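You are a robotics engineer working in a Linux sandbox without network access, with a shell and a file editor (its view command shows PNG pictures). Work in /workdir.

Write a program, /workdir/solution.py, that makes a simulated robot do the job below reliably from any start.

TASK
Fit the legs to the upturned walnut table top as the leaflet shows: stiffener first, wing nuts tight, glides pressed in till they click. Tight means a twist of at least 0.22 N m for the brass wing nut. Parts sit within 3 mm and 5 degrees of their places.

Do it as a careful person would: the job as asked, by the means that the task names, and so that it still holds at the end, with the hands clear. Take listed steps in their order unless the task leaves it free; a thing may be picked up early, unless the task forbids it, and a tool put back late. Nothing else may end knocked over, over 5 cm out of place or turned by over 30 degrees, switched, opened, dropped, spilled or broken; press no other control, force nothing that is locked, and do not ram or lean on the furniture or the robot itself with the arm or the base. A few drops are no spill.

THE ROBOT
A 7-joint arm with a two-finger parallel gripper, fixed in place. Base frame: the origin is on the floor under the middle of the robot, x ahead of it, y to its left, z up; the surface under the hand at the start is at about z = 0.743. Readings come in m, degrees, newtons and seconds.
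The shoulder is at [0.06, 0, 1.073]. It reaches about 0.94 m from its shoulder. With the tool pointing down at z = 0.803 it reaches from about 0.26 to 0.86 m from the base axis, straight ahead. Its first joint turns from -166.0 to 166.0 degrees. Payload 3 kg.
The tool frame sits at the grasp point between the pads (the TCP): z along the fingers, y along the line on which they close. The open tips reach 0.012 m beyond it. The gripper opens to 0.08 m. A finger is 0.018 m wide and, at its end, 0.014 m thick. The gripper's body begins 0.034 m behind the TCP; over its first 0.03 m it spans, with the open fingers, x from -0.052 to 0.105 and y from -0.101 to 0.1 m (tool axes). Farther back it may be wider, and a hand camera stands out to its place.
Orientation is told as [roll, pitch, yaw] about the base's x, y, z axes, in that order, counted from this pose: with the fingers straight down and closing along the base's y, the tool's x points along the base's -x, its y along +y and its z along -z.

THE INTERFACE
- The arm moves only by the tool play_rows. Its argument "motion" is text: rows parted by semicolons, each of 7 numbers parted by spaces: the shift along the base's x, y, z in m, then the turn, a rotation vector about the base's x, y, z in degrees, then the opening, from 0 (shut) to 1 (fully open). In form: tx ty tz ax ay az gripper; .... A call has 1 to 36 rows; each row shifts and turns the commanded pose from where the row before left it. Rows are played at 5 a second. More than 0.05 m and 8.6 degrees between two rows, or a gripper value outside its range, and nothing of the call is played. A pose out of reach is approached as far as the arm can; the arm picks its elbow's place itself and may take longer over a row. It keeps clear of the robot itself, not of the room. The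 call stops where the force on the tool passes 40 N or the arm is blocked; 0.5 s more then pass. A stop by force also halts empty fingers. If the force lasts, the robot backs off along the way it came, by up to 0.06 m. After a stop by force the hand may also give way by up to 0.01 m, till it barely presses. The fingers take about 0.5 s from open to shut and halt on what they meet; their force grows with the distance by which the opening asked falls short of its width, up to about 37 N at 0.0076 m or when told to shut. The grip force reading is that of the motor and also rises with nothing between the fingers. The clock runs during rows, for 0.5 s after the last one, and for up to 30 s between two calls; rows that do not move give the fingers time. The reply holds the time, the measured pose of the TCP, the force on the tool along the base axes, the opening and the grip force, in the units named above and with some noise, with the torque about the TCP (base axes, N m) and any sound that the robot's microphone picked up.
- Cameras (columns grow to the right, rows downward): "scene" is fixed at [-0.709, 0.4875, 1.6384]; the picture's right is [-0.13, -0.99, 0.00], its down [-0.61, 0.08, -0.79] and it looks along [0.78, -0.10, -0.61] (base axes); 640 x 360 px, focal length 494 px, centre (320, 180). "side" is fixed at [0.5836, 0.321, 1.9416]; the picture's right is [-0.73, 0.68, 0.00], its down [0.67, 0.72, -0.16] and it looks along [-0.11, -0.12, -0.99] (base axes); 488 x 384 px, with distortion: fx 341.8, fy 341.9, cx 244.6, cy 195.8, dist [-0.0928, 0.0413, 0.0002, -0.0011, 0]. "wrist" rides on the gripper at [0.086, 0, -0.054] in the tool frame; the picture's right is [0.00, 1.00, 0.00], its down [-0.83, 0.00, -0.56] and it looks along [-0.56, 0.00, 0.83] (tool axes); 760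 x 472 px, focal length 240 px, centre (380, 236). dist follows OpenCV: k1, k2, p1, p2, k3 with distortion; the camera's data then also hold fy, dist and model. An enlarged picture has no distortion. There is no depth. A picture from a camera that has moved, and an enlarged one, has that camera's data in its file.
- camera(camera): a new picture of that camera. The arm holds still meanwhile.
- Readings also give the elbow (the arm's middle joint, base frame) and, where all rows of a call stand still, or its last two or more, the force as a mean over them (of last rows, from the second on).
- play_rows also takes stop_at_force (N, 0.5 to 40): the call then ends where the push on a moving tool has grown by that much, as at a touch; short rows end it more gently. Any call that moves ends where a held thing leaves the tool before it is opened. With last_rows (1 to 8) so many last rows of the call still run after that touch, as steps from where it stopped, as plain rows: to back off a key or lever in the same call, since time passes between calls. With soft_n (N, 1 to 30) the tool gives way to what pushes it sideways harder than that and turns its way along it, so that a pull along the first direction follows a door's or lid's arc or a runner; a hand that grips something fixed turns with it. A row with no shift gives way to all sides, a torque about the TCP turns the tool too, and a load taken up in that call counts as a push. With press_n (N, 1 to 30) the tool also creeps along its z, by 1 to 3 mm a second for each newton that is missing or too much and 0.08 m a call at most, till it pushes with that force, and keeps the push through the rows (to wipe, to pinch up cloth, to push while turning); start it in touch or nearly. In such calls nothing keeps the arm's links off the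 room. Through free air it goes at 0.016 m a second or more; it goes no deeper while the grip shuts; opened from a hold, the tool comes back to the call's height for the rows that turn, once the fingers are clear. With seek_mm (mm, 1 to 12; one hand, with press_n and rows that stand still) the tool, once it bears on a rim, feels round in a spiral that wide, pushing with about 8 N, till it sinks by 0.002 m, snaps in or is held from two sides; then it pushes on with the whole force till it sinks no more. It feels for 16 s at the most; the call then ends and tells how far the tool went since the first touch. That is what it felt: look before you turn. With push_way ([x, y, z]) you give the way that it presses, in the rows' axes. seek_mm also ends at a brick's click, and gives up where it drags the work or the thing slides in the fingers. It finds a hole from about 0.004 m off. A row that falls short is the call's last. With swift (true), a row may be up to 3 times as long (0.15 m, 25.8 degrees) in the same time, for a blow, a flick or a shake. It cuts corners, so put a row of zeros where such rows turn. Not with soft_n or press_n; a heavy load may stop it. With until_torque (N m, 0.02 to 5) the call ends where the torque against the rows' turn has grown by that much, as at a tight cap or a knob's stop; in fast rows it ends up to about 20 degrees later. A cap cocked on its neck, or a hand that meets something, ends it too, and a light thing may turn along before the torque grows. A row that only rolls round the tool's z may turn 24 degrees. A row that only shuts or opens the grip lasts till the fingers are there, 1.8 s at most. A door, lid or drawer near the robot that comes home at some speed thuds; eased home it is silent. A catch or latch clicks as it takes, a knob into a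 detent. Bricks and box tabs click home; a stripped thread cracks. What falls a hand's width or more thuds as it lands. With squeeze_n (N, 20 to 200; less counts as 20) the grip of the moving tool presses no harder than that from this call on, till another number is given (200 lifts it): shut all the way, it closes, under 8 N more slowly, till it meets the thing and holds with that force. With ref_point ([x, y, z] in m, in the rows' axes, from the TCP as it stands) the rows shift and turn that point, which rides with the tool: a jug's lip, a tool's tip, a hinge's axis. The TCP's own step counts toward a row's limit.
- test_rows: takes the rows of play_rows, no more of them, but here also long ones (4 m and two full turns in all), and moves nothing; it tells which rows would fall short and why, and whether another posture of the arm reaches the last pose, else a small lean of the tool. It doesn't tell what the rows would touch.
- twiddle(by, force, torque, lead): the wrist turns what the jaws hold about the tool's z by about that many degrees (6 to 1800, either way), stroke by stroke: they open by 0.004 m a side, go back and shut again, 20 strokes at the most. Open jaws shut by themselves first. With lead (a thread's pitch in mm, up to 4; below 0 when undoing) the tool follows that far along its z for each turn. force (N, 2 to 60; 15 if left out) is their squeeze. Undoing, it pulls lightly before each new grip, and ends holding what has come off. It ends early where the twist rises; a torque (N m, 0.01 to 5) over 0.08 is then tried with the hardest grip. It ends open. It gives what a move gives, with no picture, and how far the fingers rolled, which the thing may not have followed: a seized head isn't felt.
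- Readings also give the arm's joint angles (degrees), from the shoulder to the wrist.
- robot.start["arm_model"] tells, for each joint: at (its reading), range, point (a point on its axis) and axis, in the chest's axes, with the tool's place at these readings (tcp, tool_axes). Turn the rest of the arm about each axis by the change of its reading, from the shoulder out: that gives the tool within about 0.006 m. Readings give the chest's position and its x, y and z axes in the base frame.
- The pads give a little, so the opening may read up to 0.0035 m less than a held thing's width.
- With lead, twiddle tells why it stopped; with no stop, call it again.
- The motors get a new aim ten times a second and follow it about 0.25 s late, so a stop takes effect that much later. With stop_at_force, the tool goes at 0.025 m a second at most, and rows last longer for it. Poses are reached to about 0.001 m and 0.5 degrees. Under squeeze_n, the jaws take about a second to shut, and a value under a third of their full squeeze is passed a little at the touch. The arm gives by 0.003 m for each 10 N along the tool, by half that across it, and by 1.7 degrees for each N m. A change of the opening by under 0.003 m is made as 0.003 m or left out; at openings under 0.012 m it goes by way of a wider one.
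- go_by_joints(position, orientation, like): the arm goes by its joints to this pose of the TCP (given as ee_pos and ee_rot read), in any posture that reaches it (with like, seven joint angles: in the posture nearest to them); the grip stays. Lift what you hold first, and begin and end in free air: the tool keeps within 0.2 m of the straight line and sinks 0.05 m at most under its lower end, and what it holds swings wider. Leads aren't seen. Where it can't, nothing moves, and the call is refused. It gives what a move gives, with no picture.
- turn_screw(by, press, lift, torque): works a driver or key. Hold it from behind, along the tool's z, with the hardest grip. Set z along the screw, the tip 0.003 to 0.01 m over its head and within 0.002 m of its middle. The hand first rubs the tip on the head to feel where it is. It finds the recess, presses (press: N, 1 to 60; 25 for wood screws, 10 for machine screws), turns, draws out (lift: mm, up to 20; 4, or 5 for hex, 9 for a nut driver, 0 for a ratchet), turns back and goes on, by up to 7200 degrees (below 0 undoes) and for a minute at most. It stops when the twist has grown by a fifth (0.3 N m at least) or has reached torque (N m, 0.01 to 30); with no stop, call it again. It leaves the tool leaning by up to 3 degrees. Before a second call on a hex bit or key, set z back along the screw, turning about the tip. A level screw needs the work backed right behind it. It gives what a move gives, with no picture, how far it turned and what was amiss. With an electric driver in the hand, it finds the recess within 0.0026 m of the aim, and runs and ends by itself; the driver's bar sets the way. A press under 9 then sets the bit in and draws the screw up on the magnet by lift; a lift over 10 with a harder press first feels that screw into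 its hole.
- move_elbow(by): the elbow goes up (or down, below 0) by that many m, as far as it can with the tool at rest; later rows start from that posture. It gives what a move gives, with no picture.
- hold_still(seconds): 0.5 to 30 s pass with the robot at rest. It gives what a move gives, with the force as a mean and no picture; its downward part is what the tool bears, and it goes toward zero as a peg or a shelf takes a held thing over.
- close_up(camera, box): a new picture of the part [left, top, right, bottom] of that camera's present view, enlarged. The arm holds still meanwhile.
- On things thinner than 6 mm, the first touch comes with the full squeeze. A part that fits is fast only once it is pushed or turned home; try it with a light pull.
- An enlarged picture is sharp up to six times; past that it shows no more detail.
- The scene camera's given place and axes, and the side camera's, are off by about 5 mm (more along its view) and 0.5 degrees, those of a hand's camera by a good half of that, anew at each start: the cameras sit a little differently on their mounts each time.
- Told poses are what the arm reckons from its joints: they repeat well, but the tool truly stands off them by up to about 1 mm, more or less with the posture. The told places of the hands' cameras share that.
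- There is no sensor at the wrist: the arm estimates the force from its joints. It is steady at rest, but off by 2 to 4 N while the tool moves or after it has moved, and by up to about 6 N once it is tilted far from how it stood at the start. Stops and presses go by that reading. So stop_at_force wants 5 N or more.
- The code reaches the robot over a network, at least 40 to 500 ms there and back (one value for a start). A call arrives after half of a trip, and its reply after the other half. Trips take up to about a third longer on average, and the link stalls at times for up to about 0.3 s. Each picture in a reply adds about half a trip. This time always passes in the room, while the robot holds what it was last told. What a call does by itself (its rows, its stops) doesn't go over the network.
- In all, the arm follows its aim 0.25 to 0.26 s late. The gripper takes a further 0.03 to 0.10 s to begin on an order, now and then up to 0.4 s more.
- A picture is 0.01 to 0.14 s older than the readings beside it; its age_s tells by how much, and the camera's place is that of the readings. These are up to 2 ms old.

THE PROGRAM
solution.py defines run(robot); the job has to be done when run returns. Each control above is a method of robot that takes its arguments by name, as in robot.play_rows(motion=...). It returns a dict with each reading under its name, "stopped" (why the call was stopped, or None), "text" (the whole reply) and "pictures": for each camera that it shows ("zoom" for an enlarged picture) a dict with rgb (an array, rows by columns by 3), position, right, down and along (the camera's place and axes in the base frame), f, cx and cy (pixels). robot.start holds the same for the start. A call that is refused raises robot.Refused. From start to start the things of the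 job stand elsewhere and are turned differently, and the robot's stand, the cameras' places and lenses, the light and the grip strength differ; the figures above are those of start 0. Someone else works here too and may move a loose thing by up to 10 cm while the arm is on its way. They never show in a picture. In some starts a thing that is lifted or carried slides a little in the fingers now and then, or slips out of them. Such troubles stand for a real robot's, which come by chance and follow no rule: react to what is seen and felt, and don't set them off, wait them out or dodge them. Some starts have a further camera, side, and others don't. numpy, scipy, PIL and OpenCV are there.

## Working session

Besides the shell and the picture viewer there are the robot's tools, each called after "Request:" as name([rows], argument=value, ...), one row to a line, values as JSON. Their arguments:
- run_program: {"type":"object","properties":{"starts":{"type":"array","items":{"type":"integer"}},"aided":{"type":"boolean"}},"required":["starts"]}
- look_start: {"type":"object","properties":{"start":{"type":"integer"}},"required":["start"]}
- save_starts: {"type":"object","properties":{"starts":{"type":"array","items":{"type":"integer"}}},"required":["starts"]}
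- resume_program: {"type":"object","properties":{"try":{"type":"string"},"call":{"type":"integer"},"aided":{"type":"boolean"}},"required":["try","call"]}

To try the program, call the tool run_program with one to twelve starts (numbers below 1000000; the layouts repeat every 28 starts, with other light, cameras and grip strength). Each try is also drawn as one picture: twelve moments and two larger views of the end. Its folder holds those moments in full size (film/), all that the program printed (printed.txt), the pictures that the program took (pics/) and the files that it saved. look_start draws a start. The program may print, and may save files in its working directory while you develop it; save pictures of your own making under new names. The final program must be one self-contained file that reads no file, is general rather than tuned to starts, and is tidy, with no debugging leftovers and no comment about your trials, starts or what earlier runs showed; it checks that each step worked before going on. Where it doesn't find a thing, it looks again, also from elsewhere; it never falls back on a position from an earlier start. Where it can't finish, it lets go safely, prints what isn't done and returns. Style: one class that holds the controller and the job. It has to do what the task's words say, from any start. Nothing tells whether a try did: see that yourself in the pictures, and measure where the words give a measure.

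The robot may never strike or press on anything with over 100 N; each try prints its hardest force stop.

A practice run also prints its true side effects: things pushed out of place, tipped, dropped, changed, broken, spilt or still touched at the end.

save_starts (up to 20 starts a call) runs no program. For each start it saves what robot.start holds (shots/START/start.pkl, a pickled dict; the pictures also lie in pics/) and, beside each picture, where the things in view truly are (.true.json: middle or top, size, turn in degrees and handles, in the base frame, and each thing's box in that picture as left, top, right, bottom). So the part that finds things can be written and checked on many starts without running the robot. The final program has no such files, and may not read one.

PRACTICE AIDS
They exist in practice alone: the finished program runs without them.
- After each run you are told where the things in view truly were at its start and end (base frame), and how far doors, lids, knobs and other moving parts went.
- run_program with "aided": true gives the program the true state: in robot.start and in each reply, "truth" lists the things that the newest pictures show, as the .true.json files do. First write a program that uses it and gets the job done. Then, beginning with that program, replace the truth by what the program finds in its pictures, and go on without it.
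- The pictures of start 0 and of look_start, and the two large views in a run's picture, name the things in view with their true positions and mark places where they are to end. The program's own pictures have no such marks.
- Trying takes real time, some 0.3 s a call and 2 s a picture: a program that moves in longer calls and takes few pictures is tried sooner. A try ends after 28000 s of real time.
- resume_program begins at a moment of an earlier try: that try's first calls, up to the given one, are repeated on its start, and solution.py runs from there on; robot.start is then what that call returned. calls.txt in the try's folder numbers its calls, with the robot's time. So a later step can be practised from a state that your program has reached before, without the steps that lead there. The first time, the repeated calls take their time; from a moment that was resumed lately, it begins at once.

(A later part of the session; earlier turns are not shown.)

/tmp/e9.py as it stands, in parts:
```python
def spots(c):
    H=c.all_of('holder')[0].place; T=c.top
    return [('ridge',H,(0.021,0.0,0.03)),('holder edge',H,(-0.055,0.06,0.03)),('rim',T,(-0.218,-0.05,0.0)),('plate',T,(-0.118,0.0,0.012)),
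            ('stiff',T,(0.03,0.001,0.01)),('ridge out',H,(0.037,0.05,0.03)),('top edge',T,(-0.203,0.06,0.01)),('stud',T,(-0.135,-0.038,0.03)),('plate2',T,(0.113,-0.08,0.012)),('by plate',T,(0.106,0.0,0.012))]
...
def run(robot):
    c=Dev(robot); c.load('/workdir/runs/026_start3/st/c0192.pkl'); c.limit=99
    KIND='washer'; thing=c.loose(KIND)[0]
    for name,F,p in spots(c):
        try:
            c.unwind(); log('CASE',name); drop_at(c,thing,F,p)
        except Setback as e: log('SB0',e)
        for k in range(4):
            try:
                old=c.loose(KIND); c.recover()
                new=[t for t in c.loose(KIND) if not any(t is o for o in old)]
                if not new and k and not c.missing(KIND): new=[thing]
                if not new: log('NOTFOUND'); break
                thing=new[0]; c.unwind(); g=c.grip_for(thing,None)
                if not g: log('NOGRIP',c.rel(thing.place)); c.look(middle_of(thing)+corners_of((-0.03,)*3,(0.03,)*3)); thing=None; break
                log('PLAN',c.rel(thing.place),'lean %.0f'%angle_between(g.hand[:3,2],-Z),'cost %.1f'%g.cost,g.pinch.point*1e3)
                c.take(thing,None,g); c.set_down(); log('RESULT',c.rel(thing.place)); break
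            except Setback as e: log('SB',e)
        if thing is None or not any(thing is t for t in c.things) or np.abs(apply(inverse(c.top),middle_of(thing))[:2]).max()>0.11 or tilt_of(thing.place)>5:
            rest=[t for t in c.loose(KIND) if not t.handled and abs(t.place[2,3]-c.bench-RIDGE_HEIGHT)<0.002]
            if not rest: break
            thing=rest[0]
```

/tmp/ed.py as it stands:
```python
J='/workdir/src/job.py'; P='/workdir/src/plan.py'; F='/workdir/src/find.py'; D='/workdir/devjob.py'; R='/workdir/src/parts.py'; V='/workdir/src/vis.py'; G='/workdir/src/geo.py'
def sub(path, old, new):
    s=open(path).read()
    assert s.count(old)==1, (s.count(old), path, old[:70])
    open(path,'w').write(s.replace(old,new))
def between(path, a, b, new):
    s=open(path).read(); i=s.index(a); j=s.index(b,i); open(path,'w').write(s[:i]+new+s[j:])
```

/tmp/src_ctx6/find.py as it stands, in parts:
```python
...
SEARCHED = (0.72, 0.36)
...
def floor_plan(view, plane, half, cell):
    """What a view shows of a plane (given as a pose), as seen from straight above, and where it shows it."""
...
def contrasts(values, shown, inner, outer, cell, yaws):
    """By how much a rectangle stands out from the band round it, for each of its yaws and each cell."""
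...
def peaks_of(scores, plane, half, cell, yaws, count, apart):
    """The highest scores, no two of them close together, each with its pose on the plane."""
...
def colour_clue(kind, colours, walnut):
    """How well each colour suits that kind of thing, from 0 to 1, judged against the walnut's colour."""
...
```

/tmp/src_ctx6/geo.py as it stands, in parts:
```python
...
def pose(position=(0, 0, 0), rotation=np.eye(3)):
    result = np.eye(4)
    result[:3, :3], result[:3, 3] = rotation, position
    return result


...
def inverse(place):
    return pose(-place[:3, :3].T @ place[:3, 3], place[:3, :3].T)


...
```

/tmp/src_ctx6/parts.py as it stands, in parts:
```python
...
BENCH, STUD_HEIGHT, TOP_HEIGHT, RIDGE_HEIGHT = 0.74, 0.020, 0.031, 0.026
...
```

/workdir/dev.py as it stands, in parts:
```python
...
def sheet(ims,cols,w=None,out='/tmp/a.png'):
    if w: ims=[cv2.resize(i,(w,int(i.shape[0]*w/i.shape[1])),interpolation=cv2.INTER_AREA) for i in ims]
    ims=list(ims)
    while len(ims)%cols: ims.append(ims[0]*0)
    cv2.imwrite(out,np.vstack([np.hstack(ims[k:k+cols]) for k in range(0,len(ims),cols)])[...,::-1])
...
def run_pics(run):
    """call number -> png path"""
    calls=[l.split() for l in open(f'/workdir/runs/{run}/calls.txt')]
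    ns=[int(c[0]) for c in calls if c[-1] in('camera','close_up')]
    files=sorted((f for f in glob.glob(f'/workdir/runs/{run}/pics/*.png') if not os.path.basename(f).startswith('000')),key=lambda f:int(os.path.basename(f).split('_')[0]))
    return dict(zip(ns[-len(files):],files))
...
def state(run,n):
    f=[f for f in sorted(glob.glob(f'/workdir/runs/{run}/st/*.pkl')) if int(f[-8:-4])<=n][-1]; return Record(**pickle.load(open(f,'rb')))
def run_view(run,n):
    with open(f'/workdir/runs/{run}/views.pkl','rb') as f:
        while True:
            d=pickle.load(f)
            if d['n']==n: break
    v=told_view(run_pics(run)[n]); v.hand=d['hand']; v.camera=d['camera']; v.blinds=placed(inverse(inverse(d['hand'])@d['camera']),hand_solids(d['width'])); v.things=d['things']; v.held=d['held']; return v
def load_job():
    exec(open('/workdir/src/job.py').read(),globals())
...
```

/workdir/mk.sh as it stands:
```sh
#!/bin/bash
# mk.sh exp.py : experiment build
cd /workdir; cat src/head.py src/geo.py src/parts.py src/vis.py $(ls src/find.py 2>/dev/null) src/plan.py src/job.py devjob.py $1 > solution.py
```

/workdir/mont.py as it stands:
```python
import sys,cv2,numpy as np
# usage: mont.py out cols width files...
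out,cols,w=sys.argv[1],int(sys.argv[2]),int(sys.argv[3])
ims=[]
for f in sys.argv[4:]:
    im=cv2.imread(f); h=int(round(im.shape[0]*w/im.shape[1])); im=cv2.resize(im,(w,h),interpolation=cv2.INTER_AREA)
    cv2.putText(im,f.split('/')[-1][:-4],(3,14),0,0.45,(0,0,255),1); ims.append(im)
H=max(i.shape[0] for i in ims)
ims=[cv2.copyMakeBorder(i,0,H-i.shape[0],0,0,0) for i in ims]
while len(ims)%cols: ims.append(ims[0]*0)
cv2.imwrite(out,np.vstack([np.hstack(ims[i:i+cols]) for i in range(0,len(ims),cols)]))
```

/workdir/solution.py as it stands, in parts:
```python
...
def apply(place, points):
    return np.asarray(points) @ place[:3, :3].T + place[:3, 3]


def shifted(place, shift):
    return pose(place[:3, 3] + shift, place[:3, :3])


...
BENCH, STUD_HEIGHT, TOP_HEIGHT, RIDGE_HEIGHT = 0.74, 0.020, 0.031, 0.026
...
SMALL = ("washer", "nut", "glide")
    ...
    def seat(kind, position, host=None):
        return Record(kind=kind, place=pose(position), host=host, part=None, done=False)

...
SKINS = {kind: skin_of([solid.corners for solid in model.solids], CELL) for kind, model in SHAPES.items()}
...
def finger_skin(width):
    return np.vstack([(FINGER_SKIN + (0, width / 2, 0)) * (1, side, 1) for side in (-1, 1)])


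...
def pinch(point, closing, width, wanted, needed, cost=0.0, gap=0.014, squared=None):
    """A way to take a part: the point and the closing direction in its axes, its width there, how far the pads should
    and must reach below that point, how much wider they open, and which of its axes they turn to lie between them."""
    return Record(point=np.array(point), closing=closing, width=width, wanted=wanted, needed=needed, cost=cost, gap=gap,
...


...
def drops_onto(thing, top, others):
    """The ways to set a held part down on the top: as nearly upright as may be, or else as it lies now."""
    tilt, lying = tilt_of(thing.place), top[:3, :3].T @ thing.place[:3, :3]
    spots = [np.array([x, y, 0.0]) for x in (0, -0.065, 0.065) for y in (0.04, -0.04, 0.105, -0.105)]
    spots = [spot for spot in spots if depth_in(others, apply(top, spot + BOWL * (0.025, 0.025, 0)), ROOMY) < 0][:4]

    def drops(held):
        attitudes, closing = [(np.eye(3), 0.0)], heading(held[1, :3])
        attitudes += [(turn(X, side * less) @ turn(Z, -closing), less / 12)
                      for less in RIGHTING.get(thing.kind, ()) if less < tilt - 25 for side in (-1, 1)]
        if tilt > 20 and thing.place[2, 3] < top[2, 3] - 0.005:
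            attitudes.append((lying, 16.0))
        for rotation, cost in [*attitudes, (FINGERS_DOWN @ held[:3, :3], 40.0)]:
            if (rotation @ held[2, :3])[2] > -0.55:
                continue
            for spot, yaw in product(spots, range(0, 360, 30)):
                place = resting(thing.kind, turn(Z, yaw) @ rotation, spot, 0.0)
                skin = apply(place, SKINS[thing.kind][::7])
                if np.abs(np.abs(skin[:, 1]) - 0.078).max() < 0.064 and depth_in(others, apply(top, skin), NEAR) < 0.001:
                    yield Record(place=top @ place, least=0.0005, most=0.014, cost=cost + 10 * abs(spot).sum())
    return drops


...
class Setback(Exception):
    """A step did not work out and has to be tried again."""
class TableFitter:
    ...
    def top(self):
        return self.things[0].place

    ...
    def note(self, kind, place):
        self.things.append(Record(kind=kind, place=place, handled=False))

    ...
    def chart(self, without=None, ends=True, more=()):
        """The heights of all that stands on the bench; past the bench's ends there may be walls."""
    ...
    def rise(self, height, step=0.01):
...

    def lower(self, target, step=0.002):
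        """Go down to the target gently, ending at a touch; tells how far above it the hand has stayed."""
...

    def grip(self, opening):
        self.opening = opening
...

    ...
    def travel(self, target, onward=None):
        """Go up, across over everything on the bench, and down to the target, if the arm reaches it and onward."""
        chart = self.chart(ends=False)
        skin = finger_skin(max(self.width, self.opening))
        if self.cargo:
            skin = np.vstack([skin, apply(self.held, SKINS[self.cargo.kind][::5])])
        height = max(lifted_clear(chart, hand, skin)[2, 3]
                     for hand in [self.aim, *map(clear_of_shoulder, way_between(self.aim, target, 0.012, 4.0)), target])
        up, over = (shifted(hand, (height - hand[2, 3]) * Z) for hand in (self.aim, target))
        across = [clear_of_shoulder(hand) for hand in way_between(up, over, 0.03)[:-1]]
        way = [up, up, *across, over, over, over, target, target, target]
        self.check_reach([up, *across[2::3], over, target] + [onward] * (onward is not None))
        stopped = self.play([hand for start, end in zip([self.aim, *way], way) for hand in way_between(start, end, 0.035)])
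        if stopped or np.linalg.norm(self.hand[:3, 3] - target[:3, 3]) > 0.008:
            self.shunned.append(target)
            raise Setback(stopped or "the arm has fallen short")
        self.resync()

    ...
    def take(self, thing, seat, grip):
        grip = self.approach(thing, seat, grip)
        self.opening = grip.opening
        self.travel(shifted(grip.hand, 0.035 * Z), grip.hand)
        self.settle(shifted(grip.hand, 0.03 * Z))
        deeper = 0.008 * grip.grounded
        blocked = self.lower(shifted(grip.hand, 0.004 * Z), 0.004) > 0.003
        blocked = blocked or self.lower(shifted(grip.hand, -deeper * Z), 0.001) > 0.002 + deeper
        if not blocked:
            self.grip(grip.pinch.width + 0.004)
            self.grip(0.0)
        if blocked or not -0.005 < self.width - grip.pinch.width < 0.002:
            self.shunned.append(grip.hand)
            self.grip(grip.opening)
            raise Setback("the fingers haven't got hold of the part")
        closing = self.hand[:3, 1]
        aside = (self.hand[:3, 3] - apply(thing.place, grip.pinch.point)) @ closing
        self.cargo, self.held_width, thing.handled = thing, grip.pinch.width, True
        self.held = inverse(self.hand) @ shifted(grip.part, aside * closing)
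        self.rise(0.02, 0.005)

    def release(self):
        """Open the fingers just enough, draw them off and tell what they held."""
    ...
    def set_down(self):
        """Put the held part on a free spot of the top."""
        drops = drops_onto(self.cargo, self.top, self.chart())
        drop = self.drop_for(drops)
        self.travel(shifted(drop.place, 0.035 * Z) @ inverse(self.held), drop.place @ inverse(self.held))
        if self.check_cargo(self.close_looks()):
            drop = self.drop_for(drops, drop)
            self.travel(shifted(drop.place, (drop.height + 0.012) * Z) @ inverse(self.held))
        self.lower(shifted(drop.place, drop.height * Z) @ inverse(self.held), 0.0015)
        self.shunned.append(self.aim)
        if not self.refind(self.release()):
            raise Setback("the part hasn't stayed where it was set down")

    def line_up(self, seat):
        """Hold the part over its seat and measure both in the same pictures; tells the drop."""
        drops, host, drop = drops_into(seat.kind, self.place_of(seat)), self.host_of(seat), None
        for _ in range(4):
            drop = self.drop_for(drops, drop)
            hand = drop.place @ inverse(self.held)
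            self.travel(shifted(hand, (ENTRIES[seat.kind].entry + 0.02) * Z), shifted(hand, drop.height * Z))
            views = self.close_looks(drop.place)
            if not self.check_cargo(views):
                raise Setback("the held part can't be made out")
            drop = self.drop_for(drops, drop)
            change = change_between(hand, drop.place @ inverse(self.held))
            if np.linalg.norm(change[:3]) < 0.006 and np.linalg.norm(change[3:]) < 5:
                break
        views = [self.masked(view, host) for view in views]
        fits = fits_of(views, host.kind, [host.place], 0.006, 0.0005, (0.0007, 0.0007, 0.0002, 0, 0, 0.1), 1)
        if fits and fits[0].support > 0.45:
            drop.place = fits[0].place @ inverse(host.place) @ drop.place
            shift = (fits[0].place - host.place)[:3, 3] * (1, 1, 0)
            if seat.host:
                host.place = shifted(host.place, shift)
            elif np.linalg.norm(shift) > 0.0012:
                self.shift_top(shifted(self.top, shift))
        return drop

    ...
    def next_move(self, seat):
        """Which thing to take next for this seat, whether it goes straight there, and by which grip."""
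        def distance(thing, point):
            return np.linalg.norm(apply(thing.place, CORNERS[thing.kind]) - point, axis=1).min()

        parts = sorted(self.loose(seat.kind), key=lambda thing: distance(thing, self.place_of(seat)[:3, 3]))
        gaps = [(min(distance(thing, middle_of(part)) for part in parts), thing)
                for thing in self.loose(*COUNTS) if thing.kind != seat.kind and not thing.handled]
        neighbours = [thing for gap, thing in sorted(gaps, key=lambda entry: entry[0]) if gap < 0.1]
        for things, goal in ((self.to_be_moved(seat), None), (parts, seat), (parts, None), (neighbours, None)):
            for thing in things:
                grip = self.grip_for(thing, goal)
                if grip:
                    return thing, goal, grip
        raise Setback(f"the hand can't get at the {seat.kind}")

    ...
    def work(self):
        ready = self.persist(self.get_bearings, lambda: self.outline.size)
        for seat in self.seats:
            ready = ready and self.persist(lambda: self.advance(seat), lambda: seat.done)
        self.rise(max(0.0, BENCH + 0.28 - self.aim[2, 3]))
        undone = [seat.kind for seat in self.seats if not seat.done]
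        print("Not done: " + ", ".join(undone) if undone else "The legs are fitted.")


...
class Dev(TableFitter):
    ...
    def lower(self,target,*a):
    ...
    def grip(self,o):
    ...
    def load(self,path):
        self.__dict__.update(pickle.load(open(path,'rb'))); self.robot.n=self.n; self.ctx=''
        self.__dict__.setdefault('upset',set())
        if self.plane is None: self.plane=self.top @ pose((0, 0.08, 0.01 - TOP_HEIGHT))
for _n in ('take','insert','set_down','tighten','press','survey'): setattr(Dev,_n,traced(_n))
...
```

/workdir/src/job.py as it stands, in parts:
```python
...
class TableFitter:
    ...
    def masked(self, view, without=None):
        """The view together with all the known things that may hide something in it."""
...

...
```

```bash
cd /workdir; for f in runs/02[6-9]*/log.txt runs/03[0-5]*/log.txt; do awk -v f=$f '/>> insert/{k=$4} /  host/{ if($NF<0.6) print f,$1,k,$0}' $f; done | sed 's/  */ /g' | cut -c1-140; grep -h "slip" runs/02[6-9]*/log.txt runs/03[0-5]*/log.txt | grep "stiffener\|frame" | sed 's/ | 2nd.*//; s/  */ /g' | cut -c1-120 | head -50
```

```text
runs/026_start3/log.txt 725 nut 725 host top [-1.8 -1.42 0.02 -0. -0. 0. ] sup 0.34
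runs/026_start3/log.txt 733 nut 733 host top [-2.37 -2.24 -0.03 0. 0. 0. ] sup 0.42
runs/026_start3/log.txt 740 nut 740 host top [-2.5 -1.62 -0.02 0. 0. 0. ] sup 0.42
runs/026_start3/log.txt 749 nut 749 host top [-1.26 -2.22 -0.03 0. 0. 0.01] sup 0.34
runs/026_start3/log.txt 757 nut 757 host top [-2.14 -2.24 -0.01 0. -0. -0. ] sup 0.35
runs/026_start3/log.txt 794 nut 794 host top [-1.56 -2.19 0. -0. -0. 0.01] sup 0.39
runs/026_start3/log.txt 801 nut 801 host top [-2.52 -1.64 -0.03 0. 0. -0. ] sup 0.37
runs/026_start3/log.txt 808 nut 808 host top [-2.4 -2.13 -0.03 0. -0. -0. ] sup 0.41
runs/026_start3/log.txt 817 nut 817 host top [-1.92 -2.01 0.01 -0. 0. -0.01] sup 0.37
runs/026_start3/log.txt 825 nut 825 host top [-1.89 -1.82 0.02 0. -0. 0.01] sup 0.33
runs/026_start3/log.txt 861 nut 861 host top [-2.46 -1.83 0.02 -0. -0. -0.02] sup 0.43
runs/026_start3/log.txt 868 nut 868 host top [-2.4 -1.62 -0.01 0. 0. -0.01] sup 0.44
runs/026_start3/log.txt 875 nut 875 host top [-1.63 -1.95 -0. 0. 0. 0.02] sup 0.38
runs/026_start3/log.txt 883 nut 883 host top [-1.91 -1.5 -0. -0. 0. 0. ] sup 0.39
runs/026_start3/log.txt 890 nut 890 host top [-2.49 -1.65 -0.04 0. -0. -0. ] sup 0.42
runs/033_start3/log.txt 337 337 host frame [ 1.49 1.34 0.03 0. 0. -0.02] sup 0.41
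76 check_cargo stiffener OK slip [ 0.04 -0.03 -0.9 0. 0.33 0.11] sup 0.89 shown 0.32 ovl 0.92
80 check_cargo stiffener OK slip [-0.01 0.02 0.25 -0.04 -0.03 -0.04] sup 0.87 shown 0.32 ovl 0.94
129 check_cargo frame OK slip [-0.57 -0.31 -0.24 0.21 -0.18 0.3 ] sup 0.94 shown 0.61 ovl 0.65
134 check_cargo frame OK slip [ 0.02 -0.12 -0.05 0.08 -0.08 0.01] sup 0.94 shown 0.52 ovl 0.71
157 check_cargo frame OK slip [-0.39 -0.41 0.1 0.24 -0.22 0.31] sup 0.89 shown 0.57 ovl 0.73
164 check_cargo frame OK slip [ 0. -0.14 0.01 0.1 -0.1 0.05] sup 0.95 shown 0.49 ovl 0.74
75 check_cargo stiffener OK slip [ 0.46 0.33 -1.91 -0.37 1.43 -0.1 ] sup 0.80 shown 0.28 ovl 0.85
79 check_cargo stiffener NO slip [-0.16 0.09 0.04 -0.19 -0.55 0.08] sup 0.89 shown 0.19 ovl 0.90
107 check_cargo stiffener OK slip [ 0.48 0.33 -1.66 -0.37 1.51 -0.19] sup 0.80 shown 0.29 ovl 0.86
111 check_cargo stiffener OK slip [ 0.27 -0.06 -0.94 -0.08 0.76 -0.09] sup 0.79 shown 0.26 ovl 0.90
141 check_cargo stiffener OK slip [ 0.44 0.31 -1.6 -0.36 1.4 -0.22] sup 0.80 shown 0.28 ovl 0.88
145 check_cargo stiffener NO slip [-0.03 0.05 -0. -0.13 -0.12 0.02] sup 0.90 shown 0.23 ovl 0.90
174 check_cargo stiffener OK slip [ 0.47 0.32 -1.76 -0.41 1.44 -0.13] sup 0.81 shown 0.29 ovl 0.84
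178 check_cargo stiffener NO slip [-0.07 0.05 -0.09 -0.13 -0.25 0.03] sup 0.88 shown 0.24 ovl 0.90
206 check_cargo stiffener OK slip [ 0.68 0.29 -1.78 -0.34 2.12 -0.16] sup 0.75 shown 0.32 ovl 0.90
210 check_cargo stiffener OK slip [-0.27 0.03 -0.07 -0.09 -0.95 0.11] sup 0.89 shown 0.26 ovl 0.90
240 check_cargo stiffener OK slip [ 0.11 0.09 -0.02 -0.1 0.33 -0.2 ] sup 0.79 shown 0.28 ovl 0.83
245 check_cargo stiffener NO slip [-0.07 0.47 -0.18 -0.6 -0.22 0.23] sup 0.92 shown 0.24 ovl 0.97
75 check_cargo stiffener OK slip [ 1.09 -0.16 0.39 0.41 1.86 -0.26] sup 0.86 shown 0.80 ovl 0.95
79 check_cargo stiffener OK slip [ 0.24 0.05 0.04 -0.08 0.39 0.01] sup 0.81 shown 0.80 ovl 0.87
105 check_cargo frame OK slip [ 0.9 -0.62 -0.24 0.33 0.12 0.01] sup 0.94 shown 0.72 ovl 0.80
111 check_cargo frame OK slip [ 0.21 -0.04 -0.16 -0. -0.05 -0.06] sup 0.93 shown 0.64 ovl 0.79
137 check_cargo frame OK slip [-0.28 1.11 0.58 -0.62 -0.13 -0.07] sup 0.92 shown 0.72 ovl 0.80
143 check_cargo frame OK slip [ 0.18 -0.06 -0.18 -0.01 0.03 -0.01] sup 0.93 shown 0.65 ovl 0.79
87 check_cargo stiffener OK slip [ 0. 0.06 -0. 0. 0. -0.09] sup 0.90 shown 0.45 ovl 0.97
91 check_cargo stiffener OK slip [ 0. -0.02 -0. -0. -0. -0.05] sup 0.95 shown 0.45 ovl 0.95
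116 check_cargo frame OK slip [ 0.33 1.25 0.6 -0.66 -0.1 -0.15] sup 0.92 shown 0.73 ovl 0.80
123 check_cargo frame OK slip [ 0.04 0.14 0.1 -0.08 -0.03 0.02] sup 0.95 shown 0.65 ovl 0.79
149 check_cargo frame OK slip [ 0.26 -0.38 -0. 0.23 -0.06 0.09] sup 0.97 shown 0.71 ovl 0.67
155 check_cargo frame OK slip [ 0.17 -0.11 0.09 0.07 -0.06 -0.02] sup 0.96 shown 0.64 ovl 0.66
74 check_cargo stiffener OK slip [ 6.6 0.04 5.55 -0.23 10.43 0.24] sup 0.93 shown 0.80 ovl 0.24
78 check_cargo stiffener OK slip [ 1.84 -0.14 1.21 0.17 2.65 0.01] sup 1.00 shown 0.80 ovl 0.15
82 check_cargo stiffener OK slip [-0. 0.01 0. 0. -0. 0.03] sup 1.06 shown 0.80 ovl 0.14
115 check_cargo stiffener OK slip [ 0. 0.04 0. -0. 0. 0.09] sup 0.98 shown 0.53 ovl 0.97
119 check_cargo stiffener OK slip [ 0. 0.02 -0. 0. -0. -0. ] sup 1.01 shown 0.53 ovl 0.94
146 check_cargo frame OK slip [-0.01 -0.6 0.25 0.38 -0.08 0.25] sup 0.93 shown 0.72 ovl 0.77
151 check_cargo frame OK slip [ 0.15 0.01 -0.17 -0.02 0.01 -0.04] sup 0.94 shown 0.65 ovl 0.76
178 check_cargo frame OK slip [ 0.57 1.33 0.44 -0.63 -0.12 0.02] sup 0.89 shown 0.72 ovl 0.80
184 check_cargo frame OK slip [ 0.14 0.15 0.08 -0.11 -0.06 0.01] sup 0.94 shown 0.65 ovl 0.78
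77 check_cargo stiffener NO slip [ 0. 0.26 0. -0. 0. -0.16] sup 0.95 shown 0.20 ovl 0.93
81 check_cargo stiffener NO slip [ 0. 0.22 0. -0. 0. -0.25] sup 0.85 shown 0.17 ovl 0.94
115 check_cargo stiffener OK slip [ 0. 0.25 -0. -0. 0. 0.05] sup 0.95 shown 0.26 ovl 0.95
120 check_cargo stiffener NO slip [-0. -0.01 0. 0. 0. 0.04] sup 1.03 shown 0.21 ovl 0.97
146 check_cargo frame OK slip [ 0.51 -10.48 9.69 5.27 -0.06 -0.02] sup 0.89 shown 0.74 ovl 0.62
151 check_cargo frame OK slip [-0.09 -1.75 1.62 0.87 -0.04 0.02] sup 0.93 shown 0.75 ovl 0.67
156 check_cargo frame OK slip [ 0.26 0.25 -0.25 -0.1 0.03 -0.05] sup 0.95 shown 0.67 ovl 0.62
179 check_cargo frame OK slip [ 0.77 -9.89 9.04 4.99 -0.34 -0.07] sup 0.90 shown 0.75 ovl 0.73
185 check_cargo frame OK slip [ 0.05 -0.46 0.57 0.25 0.07 -0.02] sup 0.93 shown 0.67 ovl 0.74
```

```bash
cd /workdir; cat > /tmp/p3.py <<'EOF'
exec(open('/tmp/ed.py').read())
sub(J,"""        if fits and fits[0].support > 0.45:
""","""        if not fits or fits[0].support < 0.25:
            raise Setback("the seat isn't to be seen under the part")
        if fits[0].support > 0.45:
""")
sub(J,"""        skin = finger_skin(max(self.width, self.opening))
        if self.cargo:
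            skin = np.vstack([skin, apply(self.held, SKINS[self.cargo.kind][::5])])
""","""        skin = finger_skin(max(self.width, self.opening))
        if self.cargo:
            part = apply(self.held, SKINS[self.cargo.kind][::5])
            skin = np.vstack([skin, part + 0.08 * np.linalg.norm(part[:, :2], axis=1)[:, None] * Z])
""")
sub(J,"""        self.things.append(Record(kind=kind, place=place, handled=False))""",
"""        self.things.append(Record(kind=kind, place=place, taken_from=None))""")
sub(J,"self.cargo, self.held_width, thing.handled = thing, grip.pinch.width, True","self.cargo, self.held_width, thing.taken_from = thing, grip.pinch.width, thing.place")
sub(J,"if thing.kind != seat.kind and not thing.handled]","if thing.kind != seat.kind and thing.taken_from is None]")
sub(J,'''        """Put the held part on a free spot of the top."""
        drops = drops_onto(self.cargo, self.top, self.chart())
''','''        """Put the held part on a free spot of the top or, failing that, back where it lay."""
        def drops(held):
            return [*free(held), Record(place=self.cargo.taken_from, least=0.0005, most=0.014, cost=45.0)]

        free = drops_onto(self.cargo, self.top, self.chart())
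''')
sub(P,"ROOMY) < 0][:4]","ROOMY) < 0]\n    spots = spots[:4] if thing.kind in SMALL else spots")
sub(J,"""        self.rise(max(0.0, BENCH + 0.28 - self.aim[2, 3]))
        undone""","""        with suppress(Setback):
            if self.cargo:
                self.lower(shifted(self.aim, (self.bench - self.aim[2, 3]) * Z))
                self.release()
        self.rise(max(0.0, BENCH + 0.28 - self.aim[2, 3]))
        undone""")
sub(D,"""        self.__dict__.setdefault('upset',set())""","""        self.__dict__.setdefault('upset',set())
        for t in self.things: t.__dict__.setdefault('taken_from',None)""")
EOF
python3 /tmp/p3.py; sed -i 's/not t.handled/t.taken_from is None/' /tmp/e9.py; ./mk.sh /tmp/e9.py; python3 -c "import ast;ast.parse(open('solution.py').read())"
```

```text
(no output)
```

Request:
resume_program(try="026_start3", call=192)

```text
start 3: the program ran to its end; ended at 1317 s after 533 calls; force stops 1, the hardest at 40 N; side effects: none; picture: runs/045_start3/film.png
truly, at the start (base frame, m): steel stiffener middle [0.636, 0.063, 0.747], turned 47.0 degrees; steel leg frame middle [0.204, 0.487, 0.8], turned -46.0 degrees; steel leg frame middle [0.592, 0.127, 0.8], turned -43.0 degrees; wide washer middle [0.088, 0.477, 0.767], turned -45.0 degrees; wide washer middle [0.131, 0.52, 0.767], turned -45.0 degrees; wide washer middle [0.173, 0.562, 0.767], turned -45.0 degrees; wide washer middle [0.216, 0.604, 0.767], turned -45.0 degrees; brass wing nut middle [0.733, 0.081, 0.75], turned -71.0 degrees; white glide middle [0.386, 0.643, 0.75], turned -109.0 degrees; brass wing nut middle [0.579, -0.072, 0.75], turned 100.0 degrees; white glide middle [0.179, 0.262, 0.75], turned -158.0 degrees; brass wing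 nut middle [0.779, 0.022, 0.75], turned 157.0 degrees; white glide middle [0.101, 0.695, 0.75], turned 118.0 degrees; brass wing nut middle [0.806, 0.273, 0.75], turned -134.0 degrees; white glide middle [0.359, 0.728, 0.75], turned 171.0 degrees; fittings holder middle [0.132, 0.561, 0.753], turned -45.0 degrees
truly, at the end (base frame, m): steel stiffener middle [0.403, 0.304, 0.764], turned 135.0 degrees; steel leg frame middle [0.3, 0.407, 0.831], turned -45.0 degrees; steel leg frame middle [0.505, 0.2, 0.831], turned -45.0 degrees; wide washer middle [0.09, 0.478, 0.767], turned -45.0 degrees; wide washer middle [0.272, 0.379, 0.776], turned -15.0 degrees; wide washer middle [0.321, 0.388, 0.775], turned 30.0 degrees; wide washer middle [0.487, 0.233, 0.772], turned -22.0 degrees; brass wing nut middle [0.733, 0.081, 0.75], turned -71.0 degrees; white glide middle [0.386, 0.643, 0.75], turned -109.0 degrees; brass wing nut middle [0.579, -0.072, 0.75], turned 100.0 degrees; white glide middle [0.478, 0.378, 0.781], turned -113.0 degrees; brass wing nut middle [0.779, 0.022, 0.75], turned 157.0 degrees; white glide middle [0.104, 0.701, 0.749], turned 127.0 degrees; brass wing nut middle [0.806, 0.273, 0.75], turned -134.0 degrees; white glide middle [0.359, 0.728, 0.75], turned 171.0 degrees; walnut table top middle [0.403, 0.304, 0.766], turned -45.0 degrees
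```

```bash
cd /workdir; grep -n "CASE\|PLAN\|RESULT\|SB\|NOGRIP\|NOTFOUND\|shut\|Trace\|Error\|passed" runs/045*/log.txt | sed 's/  */ /g; s/pos \[.*\] F/F/' | cut -c1-110 | head -90
```

```text
1:CASE ridge
5:205 shut F [-2.27 0.1 1.67] Tz 0.0 w 0.0224 
12:PLAN [-358.6 -11.2 -9.2] yaw -79 tilt 22.4 lean 0 cost 6.3 [0. 0. 1.]
15:232 shut F [-1.64 0.81 1.56] Tz 0.06 w 0.0221 
19:RESULT [ -1.3 -105.9 0.3] yaw 45 tilt 0.6
20:CASE holder edge
25:256 shut F [-0.35 -0.99 1.96] Tz 0.05 w 0.0228 
28:SB0 the part has slipped out of the fingers
33:PLAN [-484.1 45.9 -30.9] yaw 45 tilt 0.3 lean 0 cost 10.5 [0. 0. 1.]
38:280 shut F [-2.06 0.78 0.84] Tz 0.16 w 0.0228 
42:RESULT [-64.8 105.1 1.1] yaw 60 tilt 0.2
43:CASE rim
48:304 shut F [-0.79 0.39 1.65] Tz -0.1 w 0.0228 
57:PLAN [-230.6 -50. -30.8] yaw 45 tilt 0.5 lean 0 cost 10.0 [0. 0. 1.]
63:335 shut F [-1.65 -0.15 1.11] Tz -0.12 w 0.0228 
67:RESULT [ 64.4 105. 1.6] yaw -90 tilt 0.6
68:CASE plate
71:359 shut F [-1.37 0.39 2.78] Tz 0.11 w 0.0221 
81:NOGRIP [-132.9 -94.6 0.1] yaw 45 tilt 0.1
82:CASE stiff
85:392 shut F [-0.61 -0.39 3.71] Tz 0.11 w 0.0221 
102:PLAN [30.7 0.8 0.4] yaw 45 tilt 0.5 lean 0 cost 6.7 [0. 0. 1.]
107:436 STOP F [-2.6 -2.35 5.67] Tz 0.09 w 0.0255 stopped in row 1: the force on the tool passed its limit at 
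108:436 shut F [-2.6 -2.35 5.67] Tz 0.09 w 0.0255 stopped in row 1: the force on the tool passed its limit at 
112:SB the part has slipped out of the fingers
117:PLAN [33.5 17.8 0.4] yaw 45 tilt 0.5 lean 0 cost 7.0 [0. 0. 1.]
122:457 shut F [-1.73 0.09 0.4 ] Tz 0.01 w 0.0221 
126:RESULT [ 0.4 -104.6 0.4] yaw 45 tilt 0.4
127:CASE ridge out
132:482 shut F [-1.16 -0.18 2.17] Tz 0.06 w 0.0228 
139:PLAN [-335.6 39.6 -6. ] yaw 81 tilt 37.5 lean 13 cost 9.9 [0. 0. 1.]
144:508 shut F [-2.29 -0.32 2.87] Tz -0.02 w 0.0218 
148:RESULT [ -0. -104.8 0.6] yaw 30 tilt 0.1
149:CASE top edge
154:533 shut F [-0.21 1.15 1.28] Tz 0.21 w 0.0221 
161:PLAN [-236.5 60.2 -30.8] yaw 45 tilt 0.5 lean 0 cost 9.6 [0. 0. 1.]
166:558 shut F [-1.39 0.3 1.04] Tz -0.05 w 0.0221 
170:RESULT [-65.3 105.7 0.4] yaw 45 tilt 0.4
171:CASE stud
176:582 shut F [-1.34 -0.91 0.88] Tz -0.12 w 0.0228 
186:PLAN [-130.4 -37.8 4. ] yaw 82 tilt 13.9 lean 49 cost 36.0 [0. 0. 1.]
192:617 shut F [-1.49 -0.52 1.84] Tz -0.14 w 0.0224 
196:RESULT [ -0.4 -105.2 0.3] yaw 45 tilt 0.4
197:CASE plate2
202:644 shut F [-2.16 -0.29 1.03] Tz -0.03 w 0.0224 
212:PLAN [113.1 -81. 0.2] yaw 45 tilt 0.3 lean 10 cost 17.7 [0. 0. 1.]
217:676 shut F [-1.93 -1.67 1.11] Tz 0.01 w 0.0221 
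221:RESULT [ 0.1 -104.9 0.2] yaw 45 tilt 0.3
222:CASE by plate
227:700 shut F [-1.64 -1.46 1.98] Tz -0.08 w 0.0224 
233:PLAN [109.2 9.5 0.2] yaw 45 tilt 0.6 lean 1 cost 14.7 [0. 0. 1.]
237:SB the part can't be taken as it lies
243:NOGRIP [106.6 9.1 -3. ] yaw 45 tilt 7.9
```

```bash
cd /workdir; sed -n '72,81p;228,245p' runs/045*/log.txt | sed 's/  */ /g' | cut -c1-170; ls runs/045*/dbg | awk -F_ '($1>360 && $1<385) || $1>700' | tr '\n' ' '
```

```text
362 forget washer [-118.2 0.2 52.6] yaw -30 tilt 0.1
363 >> recover t=221
367 scan washer NO [-620.8 61.7 -30.9] yaw 45 tilt 0.4 sup 0.21 shown 1.00 ovl 0.42 | 2nd glide 0.18 0.08 tilt 47
368 scan washer NO [-619.6 -36.7 -31. ] yaw 45 tilt 0.3 sup 0.16 shown 1.00 ovl 0.41 | 2nd washer 0.16 0.46 tilt 1
371 check_top top OK [-0. -0.3 -0. ] yaw -0 tilt 0.0 sup 0.97 shown 0.95 ovl 0.69
374 refind washer NO [-143.2 48.2 4.8] yaw 45 tilt 0.2 sup 0.26 shown 0.70 ovl 0.00 | 2nd washer 0.16 0.23 tilt 0
374 forget washer [-145. 40. 4.] yaw 0 tilt 0.0
374 >> survey t=241
378 scan washer OK [-132.9 -94.6 0.1] yaw 45 tilt 0.1 sup 0.70 shown 0.88 ovl 0.52 | 2nd glide 0.27 0.09 tilt 48
NOGRIP [-132.9 -94.6 0.1] yaw 45 tilt 0.1
703 forget washer [104.7 -0. 51.9] yaw 90 tilt 0.3
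704 >> recover t=776
708 scan washer OK [109.2 9.5 0.2] yaw 45 tilt 0.6 sup 0.93 shown 1.00 ovl 0.84 | 2nd glide 0.30 0.69 tilt 48
711 check_top top OK [-0.1 -0.7 -0. ] yaw -0 tilt 0.0 sup 0.91 shown 0.90 ovl 0.70
711 >> survey t=786
PLAN [109.2 9.5 0.2] yaw 45 tilt 0.6 lean 1 cost 14.7 [0. 0. 1.]
711 >> take washer t=788
717 refind washer OK [106.6 9.1 -3. ] yaw 45 tilt 7.9 sup 0.83 shown 0.46 ovl 0.83 | 2nd washer 0.77 0.84 tilt 1
717 SETBACK in take the part can't be taken as it lies
SB the part can't be taken as it lies
717 >> recover t=802
720 forget holder [-373.3 -10.2 -31.2] yaw -0 tilt 0.0
721 find_holder holder NO [-126.5 -12.1 -30.6] yaw -77 tilt 0.0 sup 0.26 shown 0.80 ovl 0.77 | 2nd holder 0.26 0.77 tilt 0
724 check_top top OK [ 0.1 -0.7 -0. ] yaw -0 tilt 0.0 sup 0.96 shown 0.91 ovl 0.69
724 >> survey t=812
NOGRIP [106.6 9.1 -3. ] yaw 45 tilt 7.9
0367_scan_washer_no.jpg 0368_scan_washer_no.jpg 0371_check_top_top_ok.jpg 0374_refind_washer_no.jpg 0378_scan_washer_ok.jpg 0708_scan_washer_ok.jpg 0711_check_top_top_ok.jpg 0717_refind_washer_ok.jpg 0721_find_holder_holder_no.jpg 0724_check_top_top_ok.jpg 
```

```bash
cd /workdir; python3 - <<'EOF'
exec(open('/workdir/dev.py').read())
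P=run_pics('045_start3'); print([ (n,os.path.basename(f)) for n,f in P.items() if 362<n<380])
import shutil
shutil.copy(P[366],'/tmp/p366.png'); shutil.copy(P[377],'/tmp/p377.png')
EOF
python3 mont.py /tmp/m.png 2 700 /tmp/p366.png /tmp/p377.png runs/045*/dbg/0378* runs/045*/dbg/0717*
```

```text
[(366, '413_wrist.png'), (367, '414_zoom.png'), (368, '415_zoom.png'), (371, '418_wrist.png'), (374, '421_zoom.png'), (377, '425_wrist.png'), (378, '426_zoom.png'), (379, '427_zoom.png')]
```

View /tmp/m.png

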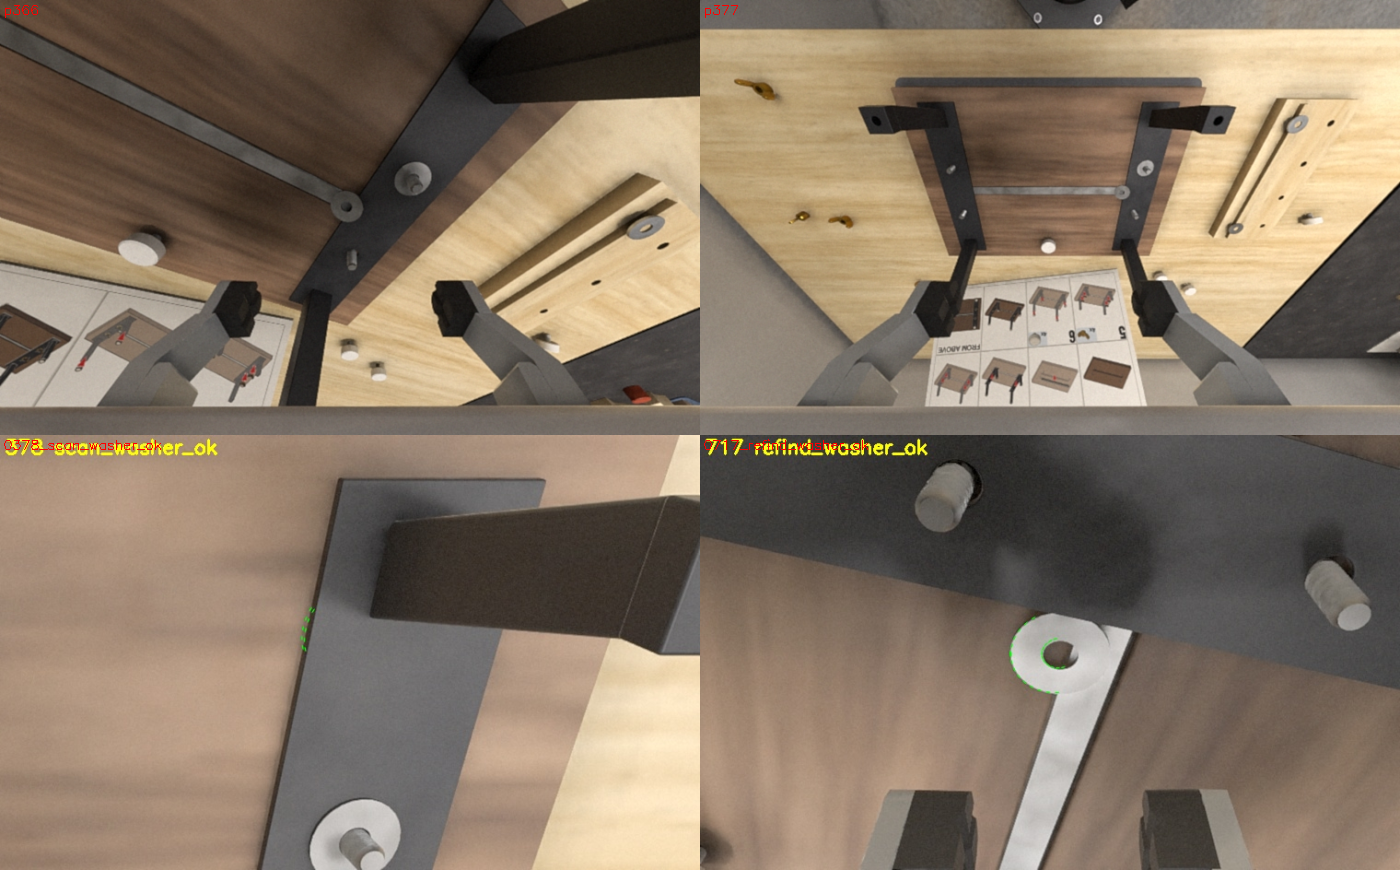

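```bash
cd /workdir; cat > /tmp/t2.py <<'EOF'
exec(open('/workdir/dev.py').read())
load_job()
S=state('026_start3',192)
def off(run,n):
    c=TableFitter.__new__(TableFitter); c.__dict__.update(vars(S)); v=run_view(run,n); c.things=v.things; c.held=v.held; c.upset={'washer'}
    if c.plane is None: c.plane=c.top @ pose((0, 0.08, 0.01 - TOP_HEIGHT))
    return c,v
if __name__=='__main__':
  ims=[]
  for n in (366,371,377):
    c,v=off('045_start3',n); m=c.masked(v)
    colours,shown=floor_plan(m,c.plane,SEARCHED,0.002)
    bench = cv2.fillConvexPoly(np.zeros(shown.shape, np.uint8), np.int32((c.outline + SEARCHED) / 0.002), 1)
    clue=colour_clue('washer',colours,c.walnut)*bench
    sc=contrasts(clue,shown,(0.009,0.009),(0.024,0.024),0.002,[0])
    print(n,[(round(float(s),2),(apply(inverse(c.top),p[:3,3])[:2]*1e3).round().tolist()) for s,p in peaks_of(sc.copy(),c.plane,SEARCHED,0.002,[0],7,0.025)])
    ims+=[(colours*shown[...,None]).astype(np.uint8),np.uint8(np.dstack([clue*shown*255,clue*shown*255,np.maximum(clue,~shown*0.4)*255]))]
  sheet(ims,2,700)
EOF
python3 /tmp/t2.py
```

```text
Traceback (most recent call last):
  File "/tmp/t2.py", line 11, in <module>
    c,v=off('045_start3',n); m=c.masked(v)
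        ~~~^^^^^^^^^^^^^^^^
  File "/tmp/t2.py", line 6, in off
    if c.plane is None: c.plane=c.top @ pose((0, 0.08, 0.01 - TOP_HEIGHT))
       ^^^^^^^
AttributeError: 'TableFitter' object has no attribute 'plane'. Did you mean: 'play'?
```

View /tmp/a.png

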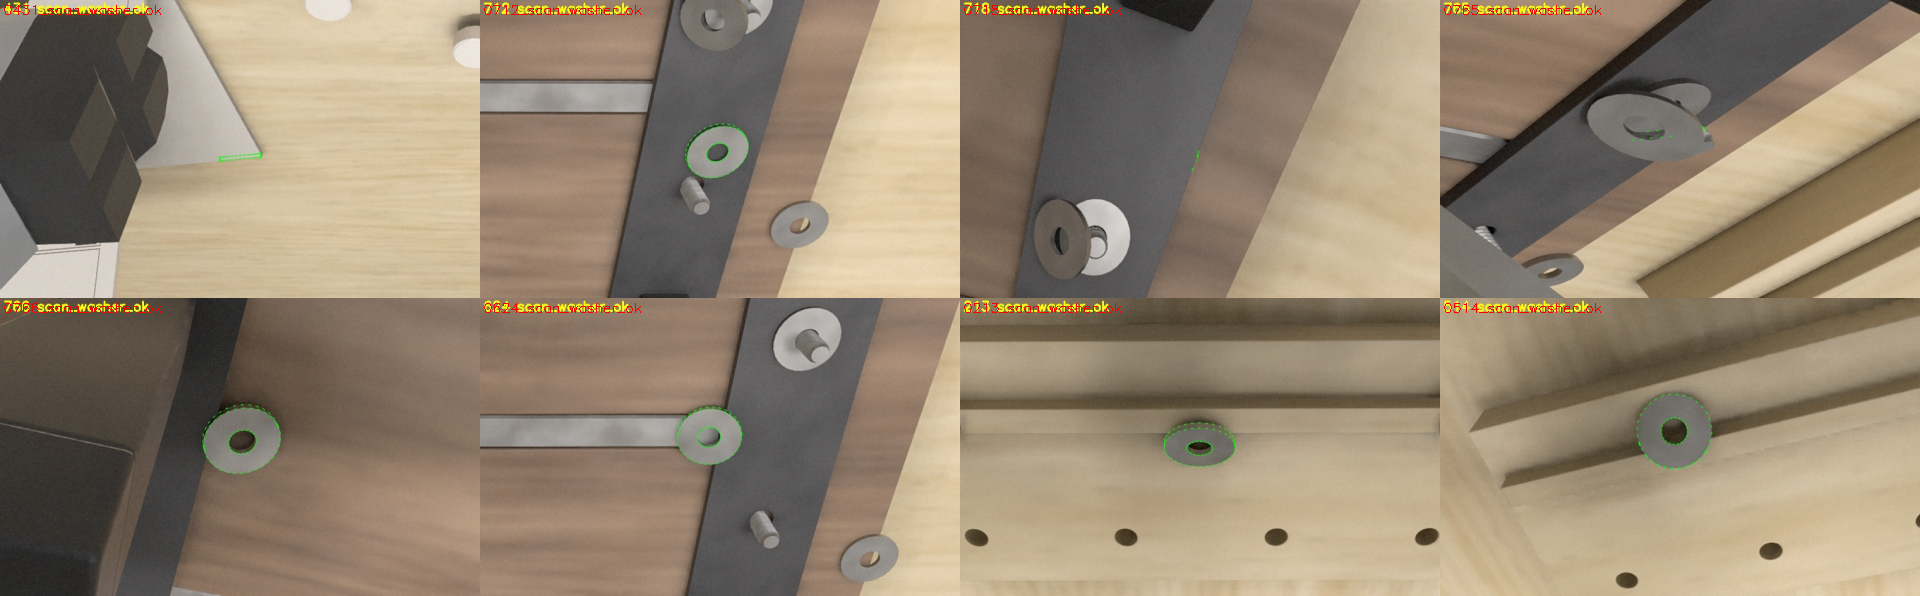

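```bash
cd /workdir; sed -i "s/if c.plane is None:/if getattr(c,'plane',None) is None:/" /tmp/t2.py; python3 /tmp/t2.py
```

```text
366 [(0.67, [-600.0, 46.0]), (0.67, [-602.0, -38.0]), (0.61, [-128.0, 20.0]), (0.6, [-602.0, 2.0]), (0.56, [-598.0, -62.0]), (0.23, [-602.0, 70.0]), (0.2, [-166.0, -76.0])]
371 [(0.47, [-140.0, -82.0]), (0.46, [604.0, 18.0]), (0.43, [-130.0, 20.0]), (0.4, [596.0, 108.0]), (0.39, [596.0, 222.0]), (0.39, [596.0, 62.0]), (0.38, [596.0, 190.0])]
377 [(0.46, [-140.0, -84.0]), (0.41, [-130.0, 20.0]), (0.41, [604.0, 10.0]), (0.41, [-140.0, -44.0]), (0.4, [-140.0, -18.0]), (0.4, [596.0, 100.0]), (0.38, [596.0, 52.0])]
```

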